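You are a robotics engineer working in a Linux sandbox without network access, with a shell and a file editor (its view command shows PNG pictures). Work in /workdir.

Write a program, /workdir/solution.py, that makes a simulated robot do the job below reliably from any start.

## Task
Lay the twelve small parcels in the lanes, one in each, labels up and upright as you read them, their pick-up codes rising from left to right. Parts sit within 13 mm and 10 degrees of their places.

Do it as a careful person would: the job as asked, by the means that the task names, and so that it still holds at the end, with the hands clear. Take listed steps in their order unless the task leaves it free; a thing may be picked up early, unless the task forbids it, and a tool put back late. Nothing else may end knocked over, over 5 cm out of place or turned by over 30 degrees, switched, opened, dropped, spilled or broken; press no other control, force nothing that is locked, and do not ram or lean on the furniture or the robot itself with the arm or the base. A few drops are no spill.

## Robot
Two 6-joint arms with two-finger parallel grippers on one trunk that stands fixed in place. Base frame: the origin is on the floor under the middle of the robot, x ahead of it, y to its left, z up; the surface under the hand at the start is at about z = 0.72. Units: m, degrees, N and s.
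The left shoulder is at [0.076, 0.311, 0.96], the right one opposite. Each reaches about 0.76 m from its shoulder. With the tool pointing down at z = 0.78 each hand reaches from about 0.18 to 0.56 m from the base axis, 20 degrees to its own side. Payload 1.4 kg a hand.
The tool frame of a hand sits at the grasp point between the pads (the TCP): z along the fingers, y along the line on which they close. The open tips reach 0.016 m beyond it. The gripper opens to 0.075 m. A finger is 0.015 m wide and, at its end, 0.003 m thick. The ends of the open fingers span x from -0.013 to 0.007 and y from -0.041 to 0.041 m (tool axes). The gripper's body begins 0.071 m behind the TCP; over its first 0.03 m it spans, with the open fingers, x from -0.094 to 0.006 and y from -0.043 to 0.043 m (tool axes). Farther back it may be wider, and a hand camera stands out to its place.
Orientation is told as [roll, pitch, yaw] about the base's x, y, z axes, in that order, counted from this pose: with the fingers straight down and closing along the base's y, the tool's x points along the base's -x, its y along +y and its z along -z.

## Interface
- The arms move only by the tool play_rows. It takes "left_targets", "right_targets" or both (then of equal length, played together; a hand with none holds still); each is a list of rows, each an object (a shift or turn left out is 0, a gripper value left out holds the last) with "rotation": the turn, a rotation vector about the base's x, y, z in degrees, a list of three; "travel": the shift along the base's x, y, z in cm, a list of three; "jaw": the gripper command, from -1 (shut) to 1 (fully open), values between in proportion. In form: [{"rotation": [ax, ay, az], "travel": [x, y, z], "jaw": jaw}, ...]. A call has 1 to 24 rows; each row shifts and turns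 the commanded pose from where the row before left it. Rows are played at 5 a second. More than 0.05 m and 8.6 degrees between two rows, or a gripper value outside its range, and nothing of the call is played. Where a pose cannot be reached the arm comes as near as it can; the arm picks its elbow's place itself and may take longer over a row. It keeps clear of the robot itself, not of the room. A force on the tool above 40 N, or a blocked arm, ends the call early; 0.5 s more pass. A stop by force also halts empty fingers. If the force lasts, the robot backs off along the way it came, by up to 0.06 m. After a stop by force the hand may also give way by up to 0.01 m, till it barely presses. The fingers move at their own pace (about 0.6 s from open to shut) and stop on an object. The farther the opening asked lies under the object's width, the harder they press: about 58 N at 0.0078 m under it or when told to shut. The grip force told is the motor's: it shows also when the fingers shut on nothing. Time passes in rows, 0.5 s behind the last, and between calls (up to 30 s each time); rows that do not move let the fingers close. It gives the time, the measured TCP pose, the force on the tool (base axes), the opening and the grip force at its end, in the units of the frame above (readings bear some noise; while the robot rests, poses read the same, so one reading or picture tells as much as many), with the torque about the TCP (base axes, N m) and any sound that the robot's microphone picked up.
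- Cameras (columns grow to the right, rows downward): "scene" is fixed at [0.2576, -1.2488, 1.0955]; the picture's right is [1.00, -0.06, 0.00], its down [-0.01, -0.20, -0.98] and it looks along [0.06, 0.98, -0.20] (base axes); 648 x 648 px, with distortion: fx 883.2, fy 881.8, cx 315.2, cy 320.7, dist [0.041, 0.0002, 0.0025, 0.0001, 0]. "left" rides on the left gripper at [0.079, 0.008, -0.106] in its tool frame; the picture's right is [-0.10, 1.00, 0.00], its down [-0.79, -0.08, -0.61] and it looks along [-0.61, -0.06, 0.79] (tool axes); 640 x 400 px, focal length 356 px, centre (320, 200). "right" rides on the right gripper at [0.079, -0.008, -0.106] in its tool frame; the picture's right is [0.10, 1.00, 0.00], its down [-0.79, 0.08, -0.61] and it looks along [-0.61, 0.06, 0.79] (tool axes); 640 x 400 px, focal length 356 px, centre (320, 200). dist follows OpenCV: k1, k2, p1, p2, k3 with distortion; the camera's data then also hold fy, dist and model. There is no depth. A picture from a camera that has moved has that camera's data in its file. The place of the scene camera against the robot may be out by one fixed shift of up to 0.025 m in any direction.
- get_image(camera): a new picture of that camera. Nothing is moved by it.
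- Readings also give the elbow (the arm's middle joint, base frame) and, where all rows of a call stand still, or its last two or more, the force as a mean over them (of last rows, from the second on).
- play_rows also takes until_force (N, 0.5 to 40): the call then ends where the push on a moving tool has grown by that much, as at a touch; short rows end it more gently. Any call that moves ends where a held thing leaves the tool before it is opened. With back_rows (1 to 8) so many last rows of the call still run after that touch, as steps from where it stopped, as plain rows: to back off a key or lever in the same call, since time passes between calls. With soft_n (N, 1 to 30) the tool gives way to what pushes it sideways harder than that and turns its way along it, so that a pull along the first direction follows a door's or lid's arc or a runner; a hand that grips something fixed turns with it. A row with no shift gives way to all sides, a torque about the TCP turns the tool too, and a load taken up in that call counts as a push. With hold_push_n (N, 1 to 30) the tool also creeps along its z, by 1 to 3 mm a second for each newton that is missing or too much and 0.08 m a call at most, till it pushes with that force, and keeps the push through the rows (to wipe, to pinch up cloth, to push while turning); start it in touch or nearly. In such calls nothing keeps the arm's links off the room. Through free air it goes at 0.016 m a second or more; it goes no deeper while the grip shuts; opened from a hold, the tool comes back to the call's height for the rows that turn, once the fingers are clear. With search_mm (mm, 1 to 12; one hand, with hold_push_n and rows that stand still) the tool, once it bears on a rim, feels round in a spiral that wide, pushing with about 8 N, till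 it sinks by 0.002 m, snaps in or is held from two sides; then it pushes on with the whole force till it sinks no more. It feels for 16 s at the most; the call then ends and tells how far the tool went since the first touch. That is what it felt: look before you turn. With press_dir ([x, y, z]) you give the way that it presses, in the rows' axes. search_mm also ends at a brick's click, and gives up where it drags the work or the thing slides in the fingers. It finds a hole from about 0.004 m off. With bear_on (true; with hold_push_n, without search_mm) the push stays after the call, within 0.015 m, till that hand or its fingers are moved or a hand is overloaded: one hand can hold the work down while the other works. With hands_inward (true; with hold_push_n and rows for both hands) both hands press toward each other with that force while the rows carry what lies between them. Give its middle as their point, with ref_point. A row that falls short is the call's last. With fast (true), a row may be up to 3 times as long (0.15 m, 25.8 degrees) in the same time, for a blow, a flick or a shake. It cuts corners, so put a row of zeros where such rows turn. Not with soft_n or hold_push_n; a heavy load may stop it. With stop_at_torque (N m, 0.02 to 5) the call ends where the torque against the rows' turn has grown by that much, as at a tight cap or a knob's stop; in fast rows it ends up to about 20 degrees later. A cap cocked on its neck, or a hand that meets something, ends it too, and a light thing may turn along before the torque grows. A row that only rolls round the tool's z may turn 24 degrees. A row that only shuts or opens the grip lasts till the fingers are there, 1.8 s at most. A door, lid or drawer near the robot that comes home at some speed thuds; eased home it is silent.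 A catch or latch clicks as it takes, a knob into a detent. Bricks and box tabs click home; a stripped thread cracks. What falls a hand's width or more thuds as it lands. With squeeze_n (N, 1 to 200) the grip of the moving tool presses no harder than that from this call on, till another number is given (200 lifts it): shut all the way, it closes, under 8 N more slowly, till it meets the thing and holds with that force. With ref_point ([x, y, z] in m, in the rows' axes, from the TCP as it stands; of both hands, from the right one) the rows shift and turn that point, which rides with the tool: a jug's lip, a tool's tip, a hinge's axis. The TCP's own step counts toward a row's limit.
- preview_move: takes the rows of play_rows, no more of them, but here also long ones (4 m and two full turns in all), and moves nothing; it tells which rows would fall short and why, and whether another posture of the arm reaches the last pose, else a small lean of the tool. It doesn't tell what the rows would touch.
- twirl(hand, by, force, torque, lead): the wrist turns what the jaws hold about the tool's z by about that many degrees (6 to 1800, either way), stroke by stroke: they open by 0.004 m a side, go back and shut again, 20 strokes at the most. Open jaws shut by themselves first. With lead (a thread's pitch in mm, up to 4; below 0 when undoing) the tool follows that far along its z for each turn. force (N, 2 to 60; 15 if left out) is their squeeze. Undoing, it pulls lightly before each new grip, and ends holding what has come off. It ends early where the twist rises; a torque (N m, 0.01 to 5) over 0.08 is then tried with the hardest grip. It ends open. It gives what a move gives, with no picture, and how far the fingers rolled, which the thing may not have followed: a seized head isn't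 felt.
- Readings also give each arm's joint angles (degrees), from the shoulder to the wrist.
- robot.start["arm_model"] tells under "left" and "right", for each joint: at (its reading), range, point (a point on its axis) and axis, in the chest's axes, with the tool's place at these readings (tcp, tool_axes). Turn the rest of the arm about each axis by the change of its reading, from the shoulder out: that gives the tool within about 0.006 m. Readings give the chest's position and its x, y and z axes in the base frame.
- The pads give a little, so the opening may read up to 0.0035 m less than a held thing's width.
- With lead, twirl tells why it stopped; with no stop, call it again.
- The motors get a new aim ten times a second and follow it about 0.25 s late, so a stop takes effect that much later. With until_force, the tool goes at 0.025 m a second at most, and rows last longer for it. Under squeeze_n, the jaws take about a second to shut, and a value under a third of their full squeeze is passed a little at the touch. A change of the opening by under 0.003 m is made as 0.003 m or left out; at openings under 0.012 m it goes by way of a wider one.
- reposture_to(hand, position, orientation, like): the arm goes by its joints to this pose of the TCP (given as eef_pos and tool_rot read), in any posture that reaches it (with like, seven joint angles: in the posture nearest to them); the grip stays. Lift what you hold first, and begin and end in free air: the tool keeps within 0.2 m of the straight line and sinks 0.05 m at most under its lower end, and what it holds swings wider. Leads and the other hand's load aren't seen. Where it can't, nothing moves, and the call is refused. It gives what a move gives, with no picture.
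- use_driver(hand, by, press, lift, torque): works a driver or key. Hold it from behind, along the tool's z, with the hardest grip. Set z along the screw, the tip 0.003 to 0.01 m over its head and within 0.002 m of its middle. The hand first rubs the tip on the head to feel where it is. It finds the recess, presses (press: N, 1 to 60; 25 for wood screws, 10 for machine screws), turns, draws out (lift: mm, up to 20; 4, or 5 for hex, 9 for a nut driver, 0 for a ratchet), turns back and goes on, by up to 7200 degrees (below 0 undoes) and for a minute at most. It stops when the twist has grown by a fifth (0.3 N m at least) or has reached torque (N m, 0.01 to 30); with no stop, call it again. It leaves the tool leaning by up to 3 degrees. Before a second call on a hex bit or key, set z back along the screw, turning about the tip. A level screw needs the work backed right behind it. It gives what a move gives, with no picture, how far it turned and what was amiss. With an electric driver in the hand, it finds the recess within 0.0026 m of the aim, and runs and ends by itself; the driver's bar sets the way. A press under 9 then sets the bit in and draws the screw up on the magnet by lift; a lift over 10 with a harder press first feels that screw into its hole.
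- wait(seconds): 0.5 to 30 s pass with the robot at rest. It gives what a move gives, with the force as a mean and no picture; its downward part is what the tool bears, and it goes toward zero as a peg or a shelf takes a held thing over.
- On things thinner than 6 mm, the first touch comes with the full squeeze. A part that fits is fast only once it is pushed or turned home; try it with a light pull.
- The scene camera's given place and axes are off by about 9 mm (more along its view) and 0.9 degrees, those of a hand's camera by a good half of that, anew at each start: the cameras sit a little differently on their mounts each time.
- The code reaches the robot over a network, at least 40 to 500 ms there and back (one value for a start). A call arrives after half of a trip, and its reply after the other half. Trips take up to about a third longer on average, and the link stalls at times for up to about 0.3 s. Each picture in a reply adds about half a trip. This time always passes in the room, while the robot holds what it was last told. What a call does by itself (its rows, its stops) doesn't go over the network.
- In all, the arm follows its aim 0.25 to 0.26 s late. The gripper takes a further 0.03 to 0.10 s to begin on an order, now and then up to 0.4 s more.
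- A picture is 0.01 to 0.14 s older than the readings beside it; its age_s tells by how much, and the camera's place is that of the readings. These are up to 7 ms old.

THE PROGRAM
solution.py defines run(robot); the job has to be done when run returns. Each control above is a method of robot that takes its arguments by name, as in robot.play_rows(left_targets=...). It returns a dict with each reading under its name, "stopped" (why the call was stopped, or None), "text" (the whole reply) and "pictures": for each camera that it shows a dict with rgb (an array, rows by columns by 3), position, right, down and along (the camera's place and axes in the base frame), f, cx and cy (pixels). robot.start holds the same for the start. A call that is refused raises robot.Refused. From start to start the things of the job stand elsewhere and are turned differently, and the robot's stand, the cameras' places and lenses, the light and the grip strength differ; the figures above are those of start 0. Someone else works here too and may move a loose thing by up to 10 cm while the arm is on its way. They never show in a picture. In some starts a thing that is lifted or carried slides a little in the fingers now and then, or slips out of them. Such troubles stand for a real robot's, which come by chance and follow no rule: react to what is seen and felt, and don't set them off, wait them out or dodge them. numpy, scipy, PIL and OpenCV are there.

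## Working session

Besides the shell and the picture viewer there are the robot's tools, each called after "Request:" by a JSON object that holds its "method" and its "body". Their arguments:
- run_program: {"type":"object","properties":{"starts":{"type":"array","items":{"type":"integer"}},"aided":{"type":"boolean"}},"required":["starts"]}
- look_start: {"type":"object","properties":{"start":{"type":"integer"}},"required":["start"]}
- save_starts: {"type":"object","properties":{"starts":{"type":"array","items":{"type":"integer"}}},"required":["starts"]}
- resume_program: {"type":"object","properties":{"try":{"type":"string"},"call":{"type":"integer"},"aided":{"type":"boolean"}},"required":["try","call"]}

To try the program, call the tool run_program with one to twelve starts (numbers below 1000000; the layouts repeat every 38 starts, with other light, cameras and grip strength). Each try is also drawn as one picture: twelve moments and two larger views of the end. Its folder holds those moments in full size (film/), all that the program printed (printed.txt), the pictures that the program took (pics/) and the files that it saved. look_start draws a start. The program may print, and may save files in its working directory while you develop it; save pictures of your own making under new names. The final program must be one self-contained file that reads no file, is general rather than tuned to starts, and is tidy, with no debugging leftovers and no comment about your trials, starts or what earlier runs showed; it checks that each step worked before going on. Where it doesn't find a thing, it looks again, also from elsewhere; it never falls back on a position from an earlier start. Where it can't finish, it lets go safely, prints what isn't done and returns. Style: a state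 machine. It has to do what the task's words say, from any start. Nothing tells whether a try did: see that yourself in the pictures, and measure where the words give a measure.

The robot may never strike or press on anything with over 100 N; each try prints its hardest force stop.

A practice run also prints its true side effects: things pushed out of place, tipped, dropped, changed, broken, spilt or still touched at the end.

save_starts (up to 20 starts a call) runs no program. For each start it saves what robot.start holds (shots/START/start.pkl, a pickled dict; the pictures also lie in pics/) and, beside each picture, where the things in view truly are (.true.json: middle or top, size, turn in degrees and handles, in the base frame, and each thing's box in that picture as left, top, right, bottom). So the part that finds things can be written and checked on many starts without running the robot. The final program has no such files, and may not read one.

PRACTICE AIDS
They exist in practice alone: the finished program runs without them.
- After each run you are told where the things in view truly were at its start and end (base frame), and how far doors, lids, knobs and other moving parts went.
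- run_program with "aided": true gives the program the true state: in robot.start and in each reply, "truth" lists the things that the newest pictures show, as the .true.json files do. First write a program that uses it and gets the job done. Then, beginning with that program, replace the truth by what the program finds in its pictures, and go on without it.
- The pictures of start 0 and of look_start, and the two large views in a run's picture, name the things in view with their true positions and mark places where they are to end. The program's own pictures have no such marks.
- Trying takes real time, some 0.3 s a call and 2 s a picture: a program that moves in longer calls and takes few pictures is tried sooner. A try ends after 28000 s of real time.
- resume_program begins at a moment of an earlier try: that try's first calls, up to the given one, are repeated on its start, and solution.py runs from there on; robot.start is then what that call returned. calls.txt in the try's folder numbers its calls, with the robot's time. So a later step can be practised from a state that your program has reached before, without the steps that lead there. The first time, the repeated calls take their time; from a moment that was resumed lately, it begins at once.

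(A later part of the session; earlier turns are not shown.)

```bash
cd /workdir && cat src/40_space.py src/45_arms.py src/50_planner.py
```

```text
# ----------------------------------------------------------------------------
# Free space: where a hand can be, and the ways between such poses
# ----------------------------------------------------------------------------

WIDEST = 0.075         # the gripper's opening
CARRY_HEIGHT = 0.115   # of the grasp point, with a parcel clear above all others

# Up a finger: z, its thickness there and how far it reaches along x.
FINGER_LEVELS = [(-0.016, 0.0030, 0.007), (-0.003, 0.0050, 0.018), (0.010, 0.0073, 0.030),
                 (0.022, 0.0120, 0.045), (0.034, 0.0175, 0.065), (0.048, 0.0240, 0.095)]
# Balls (x, y, z, radius) round the gripper's body, its camera and the wrist.
BODY_BALLS = np.array([[x, y, z, 0.012] for x in (-0.002, 0.090) for y in (-0.04, 0.04)
                       for z in (0.075, 0.100)] + [[-0.086, 0, 0.110, 0.024], [*WRIST_IN_HAND, 0.05]])
WRIST_MOTOR = (0.076, -0.012, 0.036)  # ahead of the wrist, above it, radius; it does not roll


def block(xs, ys, zs):
    low, high = np.array([xs, ys, zs]).T
    return shift(*(low + high) / 2), high - low


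def outside(box, points):
    """The distance of points from a box (pose, size), below zero inside it."""
    beyond = abs(apply(inverse(box[0]), points)) - box[1] / 2
    return np.linalg.norm(np.maximum(beyond, 0), axis=-1) + np.minimum(beyond.max(axis=-1), 0)


def hand_balls(gap):
    fingers = [[x, side * (gap / 2 + thickness), z, 0.0] for z, thickness, reach in FINGER_LEVELS
               for x in np.linspace(-0.007, reach, 3) for side in (1, -1)]
    return np.r_[fingers, BODY_BALLS]


class Space:
    """The arms' obstacles: the furniture and some parcels; and the grasps (hand, pose) that failed."""

    def __init__(self, calibration, parcels, failures=()):
        self.calibration, self.parcels, self.failures = calibration, parcels, failures
        stand, stand_size = block((-0.3, 0.170), (-0.46, 0.46), (0.0, 0.870))
        side_wall, side_wall_size = block((-1.0, 1.0), (0.68, 1.0), (0.0, 2.0))
        self.boxes = [(parcel.pose, parcel.size) for parcel in parcels] + [
            (calibration.base @ stand, stand_size), (calibration.base @ side_wall, side_wall_size),
            block((WALL, 1.0), (-2.0, 2.0), (-1.0, 2.0)),
            block((TABLE_FRONT, WALL), (-TABLE_END, TABLE_END), (-0.1, 0.0)),
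            block((-0.082, RACK_BACK), (-RACK_END, RACK_END), (0.0, DIVIDER_TOP)),
            block((0.065, RACK_BACK), (-RACK_END, RACK_END), (0.0, 0.027))]

    def without(self, *parcels):
        return Space(self.calibration, [parcel for parcel in self.parcels if parcel not in parcels],
                     self.failures)

    def troubles(self, parcel):
        """How often a grasp or a release has failed where a parcel lies."""
        return sum(parcel.covers(pose[:3, 3], 0.02) for _, pose in self.failures)

    def setbacks(self, hand, poses):
        """For each pose, how often a grasp much like it has failed."""
        count = np.zeros(len(poses))
        for failed in (pose for own, pose in self.failures if own == hand):
            off = inverse(failed) @ poses
            count += (np.linalg.norm(off[:, :3, 3], axis=1) < 0.012) & (np.trace(off, 0, 1, 2) > 3.95)
        return count

    def room(self, hand, poses, gap, load=()):
        """For each pose, the degrees left to a joint's limit and the metres left to an obstacle."""
        joints = self.calibration.joints(hand, poses)
        turning, clearance = joint_room(joints), np.full(len(poses), -1.0)
        near, roll = poses[turning > 0], np.radians(joints[turning > 0, 5])
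        balls = np.r_[hand_balls(gap), np.reshape(load, (-1, 4))]
        ahead, above, radius = WRIST_MOTOR
        motor = WRIST_IN_HAND + np.c_[ahead * np.cos(roll), -ahead * np.sin(roll), above + 0 * roll]
        middles = np.concatenate([apply(near, balls[:, :3]), apply(near, motor[:, None])], axis=1)
        least = np.ones(len(near))
        for box in self.boxes:
            close = outside(box, near[:, :3, 3]) < (0.13 if box[1].max() < 0.2 else 1.0)
            gaps = outside(box, middles[close]) - np.r_[balls[:, 3], radius]
            least[close] = np.minimum(least[close], gaps.min(axis=1))
        clearance[turning > 0] = least
        return turning, clearance

    def arcs(self, hand, start, end):
        """Ways from pose to pose: straight, as the joints would go, and both with a rise."""
        first, last = self.calibration.joints(hand, np.array([start, end]))
        shares = np.linspace(0, 1, 21)[:, None]
        swung = np.array([self.calibration.hand_pose(hand, q) for q in first + shares * (last - first)])
        straight = swung.copy()
        straight[:, :3, 3] = start[:3, 3] + shares * (end - start)[:3, 3]
        for rise, way in itertools.product((0.0, 0.04, 0.09), (straight, swung)):
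            yield np.array([shift(z=rise * math.sin(math.pi * share) ** 0.5) @ pose
                            for share, pose in zip(shares[:-1, 0], way)] + [end])

    def way(self, hand, start, end, gap, load=()):
        """The first of the arcs that keeps well clear, or else the clearest."""
        ways = []
        for way in self.arcs(hand, start, end):
            clearance = self.room(hand, way, gap, load)[1]
            if clearance.min() >= min(0.015, clearance[0] - 0.002, clearance[-1] - 0.002) > 0:
                return way
            ways.append((clearance[1:-1].min(), way))
        return max(ways, key=lambda entry: entry[0])[1]

    def viewpoint(self, hand, target, yaw=0.0, pitch=0.0, roll=0.0, distance=0.21):
        """A pose near the one asked for from which the hand's camera sees a point, or None."""
        poses, costs = [], []
        for swing, lean, ray, farther in itertools.product(
                (0, -25, 25, -50, 50), range(-42, 19, 6), (21, 28, 35), (0.0, 0.04, 0.08)):
            attitude = turn("z", yaw + swing) @ turn("y", pitch + lean) @ turn("x", roll)
            poses.append(shift(*target) @ attitude @ turn("y", -ray) @ shift(z=distance + farther)
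                         @ turn("y", ray) @ shift(*-CAMERA_MOUNT[hand][:3, 3]))
            costs.append(abs(swing) + abs(lean) + 2 * (ray - 21) + 200 * farther)
        poses = np.array(poses)
        turning, clearance = self.room(hand, poses, WIDEST)
        costs = np.array(costs) + 0.5 * np.maximum(45 - self.calibration.joints(hand, poses)[:, 2], 0)
        fits = (turning > 4) & (clearance > 0.015) & (poses[:, 2, 3] > CARRY_HEIGHT - 0.015)
        return poses[fits][np.argmin(costs[fits])] if fits.any() else None

    def vantage(self, hand, near, target, gap):
        """A pose a little before or behind the one given that has a point well within the picture."""
        ahead = levelled(near)[:3, 0]
        poses = np.array([shift(*ahead * step) @ near
                          for step in sorted(np.arange(-0.06, 0.061, 0.01), key=abs)])
        sights = [apply(inverse(pose @ self.calibration.mount(hand)), target) for pose in poses]
        in_view = np.array([-0.32 < down / along < 0.12 for _, down, along in sights])
        turning, clearance = self.room(hand, poses, gap)
        return poses[np.argmax(in_view & (turning > 2) & (clearance > 0.004))]
# ----------------------------------------------------------------------------
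# Moving the arms and looking
# ----------------------------------------------------------------------------

SQUEEZE, TOUCH, CLASP = 25.0, 20.0, 5.0   # newtons
BRISK, SLOW = 0.035, 0.010    # metres a row
ROW_TURN, ROWS_A_CALL = 7.5, 24
HELD_BACK = 0.012             # a hand that stays this far from its aim has met something
EASING = (0.45, 0.15)         # of a last row, left for two shorter ones


class Stopped(Exception):
    """A move ended early."""


class Arms:
    """Both arms, steered by true poses in the table frame."""

    def __init__(self, robot):
        self.robot, self.reading, self.calibration = robot, robot.start, Calibration()
        self.bias = {hand: np.zeros(3) for hand in SIDE}
        self.bias = {hand: self.drift(hand, robot.start["pictures"][hand]) for hand in SIDE}

    def told(self, hand):
        """The hand's pose as read, in the base frame."""
        roll, pitch, yaw = self.reading[hand + "_tool_rot"]
        return (shift(*self.reading[hand + "_eef_pos"] + self.bias[hand])
                @ turn("z", yaw) @ turn("y", pitch) @ turn("x", roll))

    def drift(self, hand, picture):
        """How far a picture's camera is from where the last reading has it."""
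        return picture["position"] - apply(self.told(hand), CAMERA_MOUNT[hand][:3, 3])

    def joints(self, hand):
        return joints_for(inverse(SHOULDER[hand]) @ self.told(hand))

    def pose(self, hand):
        return self.calibration.hand_pose(hand, self.joints(hand))

    def gap(self, hand):
        return self.reading[hand + "_finger_gap"]

    def rows(self, hand, legs, stride):
        """Rows of even length along each leg, a list of poses, from where the hand is."""
        rows, last, joints = [], self.told(hand), [self.joints(hand)]
        for leg in legs:
            joints = np.r_[joints[-1:], self.calibration.joints(hand, np.array(leg))]
            aims = [last] + [SHOULDER[hand] @ forward(q) for q in joints[1:]]
            steps = np.array([between(*pair) for pair in itertools.pairwise(aims)])
            lengths = 1e-6 + np.max([np.linalg.norm(steps[:, :3], axis=1) / stride,
                                     np.linalg.norm(steps[:, 3:], axis=1) / ROW_TURN,
                                     abs(np.diff(joints, axis=0)).max(axis=1) / ROW_TURN], axis=0)
            marks = np.r_[0, lengths.cumsum()]
            count = math.ceil(marks[-1])
            ticks = np.r_[1:count, count - np.array(EASING if leg is legs[-1] else ()), count]
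            for mark in ticks / count * marks[-1]:
                index = np.searchsorted(marks, mark) - 1
                aim = moved(aims[index], steps[index] * (mark - marks[index]) / lengths[index])
                step, last = between(last, aim), aim
                rows.append({"travel": (100 * step[:3]).tolist(), "rotation": step[3:].tolist()})
        return rows

    def play(self, rows, **options):
        """Plays {hand: rows}, the shorter list held at its end."""
        count = max(map(len, rows.values()))
        rows = {hand: own + [{}] * (count - len(own)) for hand, own in rows.items()}
        size = math.ceil(count / math.ceil(count / ROWS_A_CALL))
        for first in range(0, count, size):
            targets = {hand + "_targets": own[first:first + size] for hand, own in rows.items()}
            self.reading = self.robot.play_rows(**targets, **options)
            if self.reading["stopped"]:
                raise Stopped(self.reading["stopped"])

    def move(self, hand, *legs, stride=BRISK, gap=None, **options):
        rows = self.rows(hand, legs, stride)
        if gap is not None:
            rows[0]["jaw"] = jaw_for(gap)
        self.play({hand: rows}, **options)
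        if apart(self.pose(hand), legs[-1][-1])[0] > 0.03:
            raise Stopped(f"the {hand} hand fell short")

    def settle(self, hand, pose, within, **options):
        """Makes up for the arm's friction till it rests this near a pose, along the hand's axes.

        It gives up before it would press hard on something that holds the hand back.
        """
        pressed = np.zeros(3)
        for _ in range(4):
            off = relative(pose, self.pose(hand))
            note(self, '  settle', off * MM, self.joints(hand)[2], self.reading[hand + '_contact_force'])
            if (abs(off[:3]) < within).all() and np.linalg.norm(off[3:]) < 1.2:
                return
            if pressed.any() and np.linalg.norm(pressed + off[:3]) > 0.008:
                return
            pressed += off[:3]
            self.move(hand, [pose], stride=SLOW, **options)

    def feel_way(self, hand, pose, within):
        """Goes gently to a pose, or until it touches; returns how far from it the hand stays."""
        with contextlib.suppress(Stopped):
            self.move(hand, line(self.pose(hand), pose), stride=SLOW, until_force=TOUCH)
            if apart(self.pose(hand), pose)[0] < HELD_BACK:
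                self.settle(hand, pose, within, until_force=TOUCH)
        return apart(self.pose(hand), pose)[0]

    def carry_between(self, middle, path):
        """Presses both hands toward a point between them, takes it along a path, and parts them."""
        to_base = inverse(self.calibration.base)[:3, :3]
        rows, steps = [{}] * 6, np.diff(path, axis=0)
        length = np.linalg.norm(steps, axis=1).sum()
        for step in steps:
            count = math.ceil(np.linalg.norm(step) / length * 15)
            rows += [{"travel": (100 * to_base @ step / count).tolist()}] * count
        self.play({hand: rows for hand in SIDE}, hands_inward=True, hold_push_n=CLASP,
                  ref_point=(to_base @ (middle - self.pose("right")[:3, 3])).tolist())
        note(self, 'clasped', self.reading['text'])
        self.play({hand: [{"travel": [0, 0.5 * side, 0]}] * 7 for hand, side in SIDE.items()})

    def set_gap(self, hand, gap):
        self.play({hand: [{"jaw": jaw_for(gap)}]}, squeeze_n=SQUEEZE)

    def look(self, hand):
        """A picture from the hand's camera, taken once the arm has stopped swaying."""
        for _ in range(3):
            picture = self.robot.get_image(camera=hand)["pictures"][hand]
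            note(self, '  sway', self.drift(hand, picture) * 1e3, self.joints(hand)[2])
            if np.linalg.norm(self.drift(hand, picture)) < 0.0013:
                break
            self.reading = self.robot.wait(seconds=0.5)
        view = View(hand, picture, self.gap(hand))
        view.place(self.calibration)
        view.hide_gripper(self.calibration.mount(hand), 6)
        return view


def jaw_for(gap):
    return float(np.clip(2 * gap / WIDEST - 1, -1, 1))


def line(start, end):
    return [moved(start, share * between(start, end)) for share in np.linspace(0, 1, 7)[1:]]


def raised(pose, height=CARRY_HEIGHT):
    return shift(z=max(0.0, height - pose[2, 3])) @ pose


def is_low(pose):
    return pose[2, 3] < CARRY_HEIGHT - 0.02
# ----------------------------------------------------------------------------
# Planning: which grip, and by way of which resting places
#
# A seat is the pose on the floor under a lying parcel's middle. A wrist cannot
# make a half turn and neither arm reaches all lanes, so some parcels are set
# down on the way and taken anew.
# ----------------------------------------------------------------------------

LEAST_PLAY = 0.0035    # between a parcel and each open finger
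LEAST_GRASP = 0.030    # height over the seat that keeps the fingertips above the dividers
LEANING_GRASP = 0.027  # the same where the higher finger has to get down the parcel's side
GRIP_OFFSET = 0.025
EASY_MOVE, EASY_DETOUR = 2.0, 2.7   # costs below which nothing better is sought
DEAD_END = 20.0        # the cost of a seat from which no way to the lane is known
LANE_AIM = -0.0035     # the middle of a lane's free length, between the strip and the back rail
CLASP_PLAY = 0.011     # between a parcel's ends and the hands that are to clasp it
CLASP_LIFT = 0.05
CROWDED = 0.012        # parcels nearer than this hamper each other
TROUBLED, HOPELESS = 2, 7   # failures after which room is made round a parcel, or it is left
STAND_OFF = 0.08       # from where a hand looks at a parcel held out to it


@dataclass(frozen=True)
class Grip:
    hand: str
    facing: int     # the hand's turn on the parcel
    offset: float   # from the parcel's middle along the hand's x
    pitch: int
    roll: int = 0   # a sideways lean, where the hand cannot stand square

    def over_seat(self, parcel):
        height = LEANING_GRASP if self.roll else max(LEAST_GRASP, parcel.size[2] - 0.009)
        return (turn("z", self.facing) @ shift(self.offset, 0, height)
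                @ turn("x", self.roll) @ turn("y", self.pitch))

    def opening(self, parcel):
        return parcel.size[1] + 2 * LEAST_PLAY + 0.0005 * abs(self.roll)

    def ordinary(self):
        return replace(self, offset=min(max(self.offset, -GRIP_OFFSET), GRIP_OFFSET), roll=0)


GRIPS = [Grip(hand, facing, offset, pitch) for facing in (0, 180) for hand in SIDE
         for offset in (0.0, -GRIP_OFFSET, GRIP_OFFSET)
         for pitch in (22, 12, 0, -10, -18, -26, -34, -42)]
TABLE_SEATS = np.array([shift(x, y) @ turn("z", angle) for x in np.arange(-0.245, -0.14, 0.02)
                        for y in np.arange(-0.48, 0.49, 0.024) for angle in range(0, 180, 15)])
OUTLINE = np.array([[x, y, 0.5] for x in np.linspace(-0.5, 0.5, 7) for y in (-0.5, 0, 0.5)])
SKIN = np.concatenate([OUTLINE * [1, 1, z] for z in (-1, 0, 1)])


def lane_seat(lane):
    return shift(LANE_AIM, lane_y(lane), LANE_FLOOR)


def grip_costs(space, parcel, seats, grips=GRIPS):
    """What each grip (columns) costs at each seat (rows); infinite where it cannot be had."""
    costs = np.full((len(seats), len(grips)), np.inf)
    for column, grip in enumerate(grips):
        poses = seats @ grip.over_seat(parcel)
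        turning, clearance = space.room(grip.hand, poses, grip.opening(parcel))
        setbacks = space.setbacks(grip.hand, poses)
        poses[:, 2, 3] = np.maximum(poses[:, 2, 3], CARRY_HEIGHT)
        turning = np.minimum(turning, joint_room(space.calibration.joints(grip.hand, poses)))
        cost = (0.5 + abs(grip.pitch + 5) / 300 + abs(grip.roll) / 30 + 5 * abs(grip.offset)
                + 1.5 * setbacks + 0.04 * np.maximum(12 - turning, 0)
                + 50 * np.maximum(0.006 - clearance, 0) + 300 * np.maximum(-clearance, 0))
        costs[:, column] = np.where((turning > 2.5) & (clearance > -0.004), cost, np.inf)
    return costs


def seat_clearance(parcel, seats, others):
    """How far the parcel would lie from the nearest other one at each seat."""
    outline = apply(seats, OUTLINE * [*parcel.size[:2], 0.03])
    return np.min([np.ones(len(seats))] + [outside((other.pose, other.size), outline).min(axis=1)
                                           for other in others], axis=0)


def close_together(one, other):
    return min(outside((a.pose, a.size), apply(b.pose, SKIN * b.size)).min()
               for a, b in ((one, other), (other, one))) < CROWDED


def in_lane(space, parcel, lane):
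    """The other parcels that keep one out of a lane."""
    return [other for other in space.without(parcel).parcels
            if seat_clearance(parcel, lane_seat(lane)[None], [other])[0] < 0.004]


def resting_seats(space, parcel):
    """The free seats on the table and in the lanes, both ways round, and the grips' costs there."""
    outline = apply(TABLE_SEATS, OUTLINE * parcel.size)
    before_rack = (on_table(outline, 0.007) & (outline[..., 0] < RACK_FRONT - 0.008)).all(axis=1)
    seats = np.r_[TABLE_SEATS[before_rack], [lane_seat(lane) for lane in range(LANES)]]
    clearance = seat_clearance(parcel, seats, space.parcels)
    seats, clearance = seats[clearance > 0.010], clearance[clearance > 0.010]
    costs = grip_costs(space, parcel, seats)
    costs += (10 * np.maximum(0.03 - clearance, 0) + 0.3 * (seats[:, 2, 3] > 0))[:, None]
    return np.r_[seats, seats @ turn("z", 180)], np.r_[costs, np.roll(costs, len(GRIPS) // 2, axis=1)]


def routes(space, parcel, lane, direct=True, rests=True):
    """For each grip: the cost of bringing a parcel so held to its lane, and where to lay it next.

    With `direct` that may be the lane, if it is free; with `rests` a seat on the way.
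    """
    goal, blockers = lane_seat(lane), in_lane(space, parcel, lane)
    final = grip_costs(space.without(parcel, *blockers), parcel, goal[None])[0]
    costs = final + (0 if direct and not blockers else np.inf)
    nexts = np.tile(goal, (len(GRIPS), 1, 1))
    if rests:
        seats, at_rest = resting_seats(space.without(parcel), parcel)
        detour = 0.2 * sum(np.linalg.norm((seats - end)[:, :2, 3], axis=1)
                           for end in (parcel.pose, goal))
        onward = final
        for _ in range(3):
            by_seat = at_rest + (np.minimum((at_rest + onward).min(axis=1), DEAD_END) + detour)[:, None]
            onward = np.minimum(final, by_seat.min(axis=0, initial=np.inf))
        better = by_seat.min(axis=0, initial=np.inf) < costs
        if better.any():
            costs[better] = by_seat.min(axis=0)[better]
            nexts[better] = seats[by_seat.argmin(axis=0)[better]]
    return costs, nexts


def meeting(space, parcel, giving, taking):
    """The poses of two hands that hold a parcel between them so as to turn it, or None."""
    middles = np.array([shift(x, y, z) for z in np.arange(0.11, 0.27, 0.02)
                        for x in np.arange(-0.26, -0.02, 0.02) for y in np.arange(-0.18, 0.09, 0.03)])
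    poses, ease, roll = [], np.full(len(middles), 8.0), 45 if parcel.on_side else 90
    for grip, shape in ((giving, parcel), (taking, parcel.turned())):
        poses.append(middles @ turn("x", -roll * SIDE[grip.hand]) @ shift(z=-shape.size[2] / 2)
                     @ turn("z", grip.facing) @ grip.over_seat(shape))
        for back in (0.0, STAND_OFF):
            turning, clearance = space.room(grip.hand, poses[-1] @ shift(z=back), WIDEST)
            ease = np.minimum(ease, np.where(clearance > 0.03, turning, -1))
    best = np.argmax(np.where(ease > 3, ease - 50 * middles[:, 2, 3] - 10 * middles[:, 0, 3], -99))
    return (poses[0][best], poses[1][best]) if ease[best] > 3 else None


def turnover(space, parcel, givings):
    """The first of these grips from which the other hand can take a parcel and then lay it down.

    Returns that grip, the other hand's and the poses of both, or None.
    """
    space = space.without(parcel)
    at_rest = resting_seats(space, parcel.turned())[1].min(axis=0, initial=np.inf)
    for giving, pitch in itertools.product(givings, (-18, -26, -34)):
        taking = Grip(other_hand(giving.hand), 0, -GRIP_OFFSET, pitch)
        if at_rest[GRIPS.index(taking)] < np.inf and (poses := meeting(space, parcel, giving, taking)):
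            return giving, taking, poses
    return None


def clasp(space, parcel):
    """For a parcel lying crosswise: both shut hands' poses at its ends and a free seat, or None."""
    space = space.without(parcel)
    middle = parcel.pose @ shift(z=0.006) @ turn("z", 90 if parcel.pose[1, 0] < 0 else -90)
    for x in (-0.005, -0.16, -0.2):
        seat = shift(x, parcel.pose[1, 3]) @ turn("z", heading(parcel.pose))
        seat[2, 3] = floor_under(seat)
        carried, poses = shift(*(seat - parcel.seat)[:3, 3]), {}
        for hand, side in SIDE.items():
            ends = np.array([middle @ shift(y=side * (parcel.size[0] / 2 + CLASP_PLAY))
                             @ turn("z", side * yaw) @ turn("x", -side * 12) @ turn("y", pitch)
                             @ shift(z=-FINGERTIP[2]) for yaw in (0, 8) for pitch in (-41, -44)])
            turning, clearance = np.minimum(space.room(hand, ends, 0.0),
                                            space.room(hand, carried @ ends, 0.0))
            fits = (turning > 2.5) & (clearance > 0.002)
            if fits.any():
                poses[hand] = ends[np.argmax(fits)]
        if len(poses) == 2 and seat_clearance(parcel, seat[None], space.parcels) > 0.015:
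            return poses, seat
    return None


def pick_costs(space, parcel, grips=GRIPS):
    return grip_costs(space.without(parcel), parcel, parcel.seat[None], grips)[0]


def can_grip(space, parcel):
    return pick_costs(space, parcel).min() < np.inf


def out_of_reach(space, parcel):
    """Whether a parcel lies too far back for any grip, even with no other one about."""
    return parcel.pose[0, 3] > 0 and not can_grip(Space(space.calibration, []), parcel)


def awkward_move(space, group, lane_of):
    """A move to a resting seat with a leaning hand or a grip near the parcel's end, or None."""
    grips = [replace(grip, offset=grip.offset * outward, roll=roll)
             for outward in (1.0, 1.6) for roll in (-16, -10, 0, 10, 16) for grip in GRIPS]
    ordinary = [GRIPS.index(grip.ordinary()) for grip in grips]
    for parcel in group:
        onward, seats = routes(space, parcel, lane_of(parcel), direct=False)
        costs = pick_costs(space, parcel, grips) + onward[ordinary]
        if costs.min() < np.inf:
            return parcel, grips[costs.argmin()], seats[ordinary[costs.argmin()]]
    return None


def turning_move(space, picks, group):
    """The easiest move that turns one of some parcels over, or None."""
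    for parcel in sorted(group, key=lambda parcel: picks[parcel].min()):
        usable = [GRIPS[index] for index in np.argsort(picks[parcel]) if picks[parcel][index] < np.inf]
        steepest = 0 if parcel.on_side else -18
        givings = [grip for grip in usable if grip.offset > 0 and grip.pitch >= steepest]
        if givings and (plan := turnover(space, parcel, givings)):
            return parcel, plan[0], None
    return None


def next_move(space, parcels, waiting, lane_of):
    """The move that best serves the waiting parcels: parcel, grip and seat, or None.

    The seat is None for a parcel that is to be turned over.
    """
    picks = {parcel: pick_costs(space, parcel) for parcel in parcels}
    movable = [parcel for parcel in parcels if picks[parcel].min() < np.inf]

    def cheapest(group, direct=True, rests=True, worst=np.inf):
        moves = []
        for parcel in group:
            costs, seats = routes(space, parcel, lane_of(parcel), direct and parcel.face_up, rests)
            best = np.argmin(picks[parcel] + costs)
            moves.append((picks[parcel][best] + costs[best], parcel, GRIPS[best], seats[best]))
            if rests and moves[-1][0] < EASY_DETOUR:
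                break
        moves = [move for move in moves if move[0] < worst]
        return min(moves, key=lambda move: move[0])[1:] if moves else None

    def bars(parcel, stuck):
        return close_together(parcel, stuck) or (apart(parcel.pose, stuck.pose)[0] < 0.2
                                                 and can_grip(space.without(parcel), stuck))

    ready = [parcel for parcel in waiting if parcel in movable]
    unturned = [parcel for parcel in ready if not parcel.face_up]
    perched = [parcel for parcel in ready if not parcel.flat]
    blockers = {parcel: in_lane(space, parcel, lane_of(parcel)) for parcel in ready if parcel.face_up}
    free = [parcel for parcel in blockers if not blockers[parcel]]
    in_the_way = [parcel for parcel in movable if any(parcel in own for own in blockers.values())]
    troubled = [parcel for parcel in waiting if space.troubles(parcel) >= TROUBLED]
    hampering = [parcel for parcel in movable if space.troubles(parcel) < TROUBLED
                 and any(close_together(parcel, other) for other in troubled)]
    stuck = [parcel for parcel in waiting if parcel not in ready]
    barring = [parcel for parcel in movable if any(bars(parcel, other) for other in stuck)]
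    return (cheapest(hampering, direct=False)
            or turning_move(space, picks, unturned)
            or cheapest(perched)
            or cheapest(free, rests=False, worst=EASY_MOVE)
            or cheapest(free, worst=DEAD_END)
            or cheapest(in_the_way, direct=False)
            or cheapest(barring + unturned, direct=False)
            or awkward_move(space, stuck, lane_of))
```

```bash
cd /workdir && cat src/00_head.py src/10_geometry.py && cat dev/lib.py dev/events.sh dev/brief.sh dev/debug.py && ls dev && ls runs 2>/dev/null | tail -5; ls
```

```text
"""Lays twelve small parcels in the lanes of a rack, labels up, their codes rising from left to right.

The job is a state machine (class Job, at the end of the file):

    ORIENT     finds the rack
    SURVEY     calibrates the arms on the rack, finds the parcels and reads their codes
    CHOOSE     picks the next move; after a last survey with nothing to do it leads to FINISH
    LIFT_OUT   brings a parcel forward between both hands if no grip reaches it
    INSPECT    looks at the chosen parcel again, as it may have been moved
    PICK_UP    grips and lifts it
    HAND_OVER  turns it from hand to hand if its label is not up
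    ROUTE      finds a place for a parcel that is already in hand
    SET_DOWN   lays it in its lane or on a resting place
    CHECK      sees where it has come to lie
    RECOVER    frees the hands after a slip, a miss or a touch
    FINISH     lets go, clears the hands away and tells what is left undone
"""
import collections
import contextlib
import enum
import functools
import itertools
import math
from dataclasses import dataclass, replace

import cv2
import numpy as np
from scipy.spatial.transform import Rotation

# ----------------------------------------------------------------------------
# Geometry. Poses are 4 x 4 matrices; lengths are in metres, angles in degrees.
#
# Table frame:  origin on the table top under the middle of the rack, x away
#               from the robot, y to the left, z up.
# Hand frame:   at the grasp point; z up the fingers, y the closing line, the
#               camera on the -x side.
# Parcel frame: at its middle; z out of the labelled face, x to the head of
#               the writing.
# ----------------------------------------------------------------------------

SIDE = {"left": 1, "right": -1}
TABLE_HEIGHT = 0.72
TABLE_FRONT, TABLE_END, WALL = -0.2956, 0.549, 0.128

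LANES = 12
LANE_PITCH = 0.072
LANE_FLOOR = 0.012
RACK_END = 0.438
RACK_FRONT, RACK_BACK = -0.094, 0.073
DIVIDER_TOP, DIVIDER_HALF = 0.020, 0.0036
SIGN_FOOT, SIGN_HEAD = (-0.0930, 0.0020), (-0.0730, 0.0170)  # x, z of the sloped strip
SIGN_RED = (-0.438, 0.307)                                   # y span of its red part


def shift(x=0.0, y=0.0, z=0.0):
    pose = np.eye(4)
    pose[:3, 3] = x, y, z
    return pose


def turn(axis, degrees):
    i, j = {"x": (1, 2), "y": (2, 0), "z": (0, 1)}[axis]
    c, s = math.cos(math.radians(degrees)), math.sin(math.radians(degrees))
    pose = np.eye(4)
    pose[i, i], pose[i, j], pose[j, i], pose[j, j] = c, -s, s, c
    return pose


def nudge(six):
    """The pose of a shift and a rotation vector."""
    pose = shift(*six[:3])
    pose[:3, :3] = cv2.Rodrigues(np.radians(six[3:6]))[0]
    return pose


def inverse(pose):
    back = np.eye(4)
    back[:3, :3] = pose[:3, :3].T
    back[:3, 3] = -pose[:3, :3].T @ pose[:3, 3]
    return back


def apply(pose, points):
    """Points under one pose, or a list of points under each of many poses."""
    origin = pose[:3, 3] if pose.ndim == 2 else pose[..., None, :3, 3]
    return np.asarray(points) @ pose[..., :3, :3].swapaxes(-1, -2) + origin


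def between(start, end):
    """The shift and the rotation vector from one pose to another, in their common frame."""
    twist = Rotation.from_matrix(end[:3, :3] @ start[:3, :3].T).as_rotvec(degrees=True)
    return np.r_[end[:3, 3] - start[:3, 3], twist]


def moved(pose, six):
    """The counterpart of `between`."""
    out = nudge(six) @ pose
    out[:3, 3] = pose[:3, 3] + six[:3]
    return out


def relative(start, end):
    """The shift and the rotation vector from one pose to another, along the first one's axes."""
    return between(np.eye(4), inverse(start) @ end)


def apart(a, b):
    """The distance and the angle between two poses."""
    six = between(a, b)
    return np.linalg.norm(six[:3]), np.linalg.norm(six[3:])


def heading(pose):
    return math.degrees(math.atan2(pose[1, 0], pose[0, 0]))


def levelled(pose):
    return shift(*pose[:3, 3]) @ turn("z", heading(pose))


def other_hand(hand):
    return "left" if hand == "right" else "right"


def lane_y(lane):
    return ((LANES - 1) / 2 - lane) * LANE_PITCH


# ----------------------------------------------------------------------------
# Arm kinematics, in the frame of the arm's own shoulder
# ----------------------------------------------------------------------------

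SHOULDER = {hand: shift(0.06, 0.3 * side, 0.96) for hand, side in SIDE.items()}
JOINT_LOW = np.array([-148.0, -88.0, 22.0, -88.0, -88.0, -118.0])
JOINT_HIGH = np.array([148.0, 118.0, 175.0, 88.0, 88.0, 118.0])
SHOULDER_OUT, UPPER_ARM, FOREARM, ELBOW_CRANK, WRIST = 0.02, 0.264, 0.245, 0.06, 0.074
WRIST_IN_HAND = np.array([0.044, 0.0, 0.1663])


def forward(q):
    return (turn("z", q[0]) @ shift(x=SHOULDER_OUT) @ turn("y", q[1]) @ shift(z=UPPER_ARM)
            @ turn("y", q[2] - 90) @ shift(FOREARM, 0, ELBOW_CRANK) @ turn("y", q[3] - 90)
            @ shift(z=-WRIST) @ turn("x", q[4]) @ turn("z", q[5]) @ shift(*-WRIST_IN_HAND))


def joints_for(poses):
    """The joint angles for one pose of the hand or many; beyond its reach the arm is stretched."""
    x, y, z = np.moveaxis(poses[..., :3, :3] @ WRIST_IN_HAND + poses[..., :3, 3], -1, 0)
    swing = np.arctan2(y, x)
    cos, sin = np.cos(swing)[..., None], np.sin(swing)[..., None]
    ahead = cos * poses[..., 0, :3] + sin * poses[..., 1, :3]
    aside = cos * poses[..., 1, :3] - sin * poses[..., 0, :3]
    pitch = np.arctan2(ahead[..., 2], poses[..., 2, 2])
    out = np.hypot(x, y) - SHOULDER_OUT + WRIST * np.sin(pitch)
    up = z + WRIST * np.cos(pitch)
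    forearm = math.hypot(FOREARM, ELBOW_CRANK)
    bend = np.arccos(np.clip((out ** 2 + up ** 2 - UPPER_ARM ** 2 - forearm ** 2)
                             / (2 * UPPER_ARM * forearm), -1, 1))
    lift = np.arctan2(out, up) - np.arctan2(forearm * np.sin(bend), UPPER_ARM + forearm * np.cos(bend))
    elbow = bend + math.atan2(ELBOW_CRANK, FOREARM)
    return np.degrees(np.stack([swing, lift, elbow, pitch + math.pi - lift - elbow,
                                np.arcsin(np.clip(-aside[..., 2], -1, 1)),
                                np.arctan2(aside[..., 0], aside[..., 1])], axis=-1))


def joint_room(q):
    return np.minimum(q - JOINT_LOW, JOINT_HIGH - q).min(axis=-1)
import glob,pickle,sys,time
for _f in sorted(glob.glob('/workdir/src/[1-9]*.py')): exec(compile(open(_f).read(),_f,'exec'))
np.set_printoptions(precision=2,suppress=True,linewidth=220)
def load_views(run):
    L=pickle.load(open(f'/workdir/runs/{run}/log.pkl','rb'))
    V=[View(e['h'],e['pic'],e['read'][e['h']+'_finger_gap']) for e in L]
    for v,e in zip(V,L): v.tag=e['tag']
    return V
def sheet(ims,cols,name='a',scale=1):
    ims=[np.clip(np.nan_to_num(i),0,255).astype(np.uint8) for i in ims]
    ims=[cv2.cvtColor(i,cv2.COLOR_GRAY2BGR) if i.ndim==2 else i[...,::-1] for i in ims]
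    ims+=[np.zeros_like(ims[0])]*(-len(ims)%cols)
    m=np.vstack([np.hstack(ims[i:i+cols]) for i in range(0,len(ims),cols)])
    cv2.imwrite(f'/workdir/tmp/{name}.png',cv2.resize(m,None,fx=scale,fy=scale,interpolation=cv2.INTER_AREA if scale<1 else cv2.INTER_CUBIC))
def load_cal(run):
    V=[v for v in load_views(run) if v.tag!='first']+start_views(run)
    vals,guess,sl=pickle.load(open(f'/workdir/runs/{run}/cal.pkl','rb'))
    C=Calibration(*guess[:2]);C.adopt(vals)
    for v,s in zip(V,sl):
        v.slack=s;v.place(C);v.hide_gripper(C.mount(v.hand),10)
    return C,V

def start_views(run):
    S=pickle.load(open(f'/workdir/shots/{run.split("start")[1]}/start.pkl','rb'))
    return [View(h,S['pictures'][h],S[h+'_finger_gap']) for h in SIDE]
import json
RACKS={24:(.47,0),7:(.57,.05),9:(.62,0),26:(.57,.15),28:(.47,-.05),35:(.47,.05)}
def truth(k):
    d=json.load(open(f'/workdir/shots/{k}/pics/000_scene.true.json'));X,Y=RACKS[k%38];out=[]
    for t in d['things']:
        c=t['centre'];out.append(dict(x=c[0]-X,y=c[1]-Y,top=t['foot_top_z'][1]-.72,yaw=wrap(t['yaw']+90),size=t['size'],down=t['tilt']>90))
    return out
def grid(w,h,step):
    a,b=np.meshgrid((np.arange(w)-(w-1)/2)*step,(np.arange(h)-(h-1)/2)*step)
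    return np.dstack([-b,-a,0*a])
def run_views(run):
    out={}
    with open(f'/workdir/runs/{run}/views.pkl','rb') as f:
        while True:
            try: n,h,p,g=pickle.load(f)
            except EOFError: break
            out[n]=(h,p,g)
    return out
def run_states(run):
    out=[]
    with open(f'/workdir/runs/{run}/states.pkl','rb') as f:
        while True:
            try: out.append(pickle.load(f))
            except EOFError: return out
def run_state(run,n,full=False):
    S=[s for s in run_states(run) if s['call']<=n][-1];C=Calibration(*S['guess'][:2]);C.adopt(S['values'])
    return (C,[Parcel(*p) for p in S['parcels']])+((S,) if full else ())
def note(*a): pass
MM=np.array([1e3,1e3,1e3,1,1,1])
def get_view(VV,n,C,margin=6):
    h,p,g=VV[n];p=dict(p);p['rgb']=cv2.imdecode(p['rgb'],1);v=View(h,p,g);v.place(C);v.hide_gripper(C.mount(h),margin);return v
def overlay(v,P):
    im=v.rgb.copy();im[np.isnan(v.grey)]//=2
    for p in P:
        c=v.pixels(apply(p.pose,CORNERS*p.size)).astype(int)
        for i,j in itertools.combinations(range(8),2):
            if bin(i^j).count('1')==1 and (c[[i,j]]!=-9).all(): cv2.line(im,tuple(c[i].tolist()),tuple(c[j].tolist()),(0,255,0),1)
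        if p.face_up:
            c=v.pixels(apply(p.pose@p.label,np.array([[1,1,0],[1,-1,0],[-1,-1,0],[-1,1,0]])*[.0145,.021,0])).astype(np.int32)
            cv2.polylines(im,[c],True,(255,0,255),1)
    return im
def wrap(d): return (d+180.)%360.-180.
CODES=[tuple(map(int,str(c))) for c in (7012,7021,7035,7053,7102,7120,7146,7208,7280,7304,7340,7415)]
def surveys(run):
    """(first call, last call, state after) of each survey"""
    S=run_states(run);return [(a['call'],b['call'],b) for a,b in zip(S,S[1:]) if a['state']=='SURVEY' and b['state']=='CHOOSE']
def survey_views(run,k,VV=None):
    VV=VV or run_views(run);a,b,S=surveys(run)[k];C=Calibration(*S['guess'][:2]);C.adopt(S['values'])
    return C,[get_view(VV,n,C) for n in VV if a<n<=b and (n+2 not in VV or VV[n+2][0]!=VV[n][0] or n+1 in VV)],[Parcel(*p) for p in S['parcels']]
def cs(c): return ''.join(map(str,c or '?'))
def flip_scene(run):
    """calibration, sweep views, closer views, parcels as the flipper believed"""
    S=run_states(run);a=[s for s in S if s['state']=='SURVEY'][-1];b=[s for s in S if s['state']=='CHECK'][-1]
    C=Calibration(*b['guess'][:2]);C.adopt(b['values']);VV=run_views(run)
    keep=[n for n in VV if n>a['call'] and (n+2 not in VV or VV[n+2][0]!=VV[n][0] or n+1 in VV)]
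    return C,[get_view(VV,n,C) for n in keep if n<=b['call']],[get_view(VV,n,C) for n in keep if n>b['call']],[Parcel(*p) for p in b['parcels']]
def mosaic(V,z,step=0.0015):
    g=plane_grid(round(1.16/step),round(.46/step),step)+[-0.088,0,z]
    import warnings
    with warnings.catch_warnings():
        warnings.simplefilter('ignore');return np.nanmedian([v.sample(v.colour.astype(np.float32),g) for v in V],axis=0)
#!/bin/bash
bash dev/brief.sh $1 | grep -v '^ 7[0-9][0-9][0-9]c\? n=.* tilt 0 ' | grep -v -E ' calibration| (label|held|shut|down) \[| unlabelled |^ ! ' | cut -c1-130
#!/bin/bash
# compact log
grep -v -E '  sway|  settle| (PICK_UP|SET_DOWN|CHECK|CHOOSE|INSPECT|HAND_OVER|ROUTE)$' runs/$1/notes.txt | grep -v '^  0\.\|^ *-\?[0-9]\.[0-9]* ' | sed -E "s/Grip\(hand='(.)[a-z]*', facing=/G(\1 /; s/offset=//; s/pitch=//; s/array//; s/np.float64//; s/\(7, (.), (.), (.)\)/7\1\2\3/g; s/  +/ /g" | cut -c1-170


# DEBUG
import pickle, time
MM = np.array([1e3, 1e3, 1e3, 1, 1, 1])
np.set_printoptions(precision=1, suppress=True, linewidth=250)
_T0 = time.time(); _LOG = open('notes.txt', 'w'); _PICS = []; _CALLS = [0]; _LAST = [None]
def note(job, *a):
    arms = getattr(job, "arms", job) if job is not None else _LAST[0]; _LAST[0] = arms
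    if a[0] == 'parcels':
        a = ('parcels', len(a[1]), ''.join('\n        %s%s n=%d %s yaw %.1f tilt %.0f %s' % (''.join(map(str, p.code or '?')), 'c' * int(p.carton), p.sightings, p.pose[:3, 3] * 1e3, heading(p.pose), math.degrees(math.acos(min(1, max(-1, p.pose[2, 2])))), p.size * 1e3) for p in sorted(a[1], key=lambda p: p.code or (9,))))
    with np.printoptions(precision=3 if a[0] in ('calibration', 'move', 'onward') else 1):
        print('%4d %4.0f %6.1f' % (_CALLS[0], time.time() - _T0, arms.reading.get('t', 0)), *[round(float(x), 4) if isinstance(x, (float, np.floating)) else x for x in a], file=_LOG, flush=True)
    if a[0] in ('INSPECT', 'SURVEY', 'PICK_UP', 'CHECK', 'CHOOSE', 'SET_DOWN', 'HAND_OVER', 'RECOVER', 'LIFT_OUT'):
        with open('states.pkl', 'ab') as f:
            pickle.dump(dict(call=_CALLS[0], state=a[0], values=arms.calibration.values, guess=arms.calibration.guess, parcels=[(p.pose, p.size.copy(), p.carton, p.code, p.slant) for p in job.parcels],
                             chosen=job.parcels.index(job.parcel) if job.parcel in job.parcels else None, grip=job.grip and tuple(vars(job.grip).values()), seat=job.seat, hold=job.hold), f)
class _Spy:
    def __init__(s, r): s._r = r; s.start = s.last = r.start; s.Refused = r.Refused
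    def resumed(s):
        if not all(h in s.start.get('pictures', {}) for h in SIDE):
            s.start = dict(s.start); s.start['pictures'] = {h: s._r.get_image(camera=h)['pictures'][h] for h in SIDE}
        return s
    def __getattr__(s, n):
        def call(**k):
            _CALLS[0] += 1
            r = getattr(s._r, n)(**k)
            if n == 'get_image':
                p = dict(r['pictures'][k['camera']]); p['rgb'] = cv2.imencode('.jpg', p['rgb'], [cv2.IMWRITE_JPEG_QUALITY, 97, cv2.IMWRITE_JPEG_SAMPLING_FACTOR, cv2.IMWRITE_JPEG_SAMPLING_FACTOR_444])[1]
                with open('views.pkl', 'ab') as f: pickle.dump((_CALLS[0], k['camera'], p, s.last[k['camera'] + '_finger_gap']), f)
            else:
                s.last = r
                odd = [l for l in r['text'].split('\n') if any(w in l for w in ('reach', 'sound', 'short', 'thud', 'left the', 'stopp', 'slid', 'slip'))]
                if odd or r['stopped']: print('   !', _CALLS[0], r['stopped'], odd, file=_LOG, flush=True)
            return r
        return call
def run(robot):
    Job(_Spy(robot).resumed()).run()
__pycache__
base.py
brief.sh
build.py
collect.py
debug.py
ed.py
errmodel.py
errmodel2.py
events.sh
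flipper.py
geom0.py
geom1.py
geom2.py
geom3.py
geom4.py
kin0.py
lib.py
mischief.py
near.py
sfm.py
show.py
t_all.py
t_brown.py
t_cache.py
t_cal.py
t_cover.py
t_cover2.py
t_cover3.py
t_dbg.py
t_dead.py
t_find.py
t_flip.py
t_fol.py
t_fol2.py
t_fol3.py
t_fol4.py
t_fol5.py
t_front.py
t_glyph.py
t_glyph2.py
t_lab.py
t_new.py
t_plan.py
t_reread.py
t_spot.py
t_spots.py
t_sur.py
t_tilt.py
t_tip.py
t_tip2.py
t_v4.py
t_votes.py
t_wrap.py
t_x.py
t_z.py
truecam.py
020_start5
020_start55
020_start6
020_start7
020_start9
dev
notes.txt
pics
runs
shots
solution.py
src
start0
tmp
```

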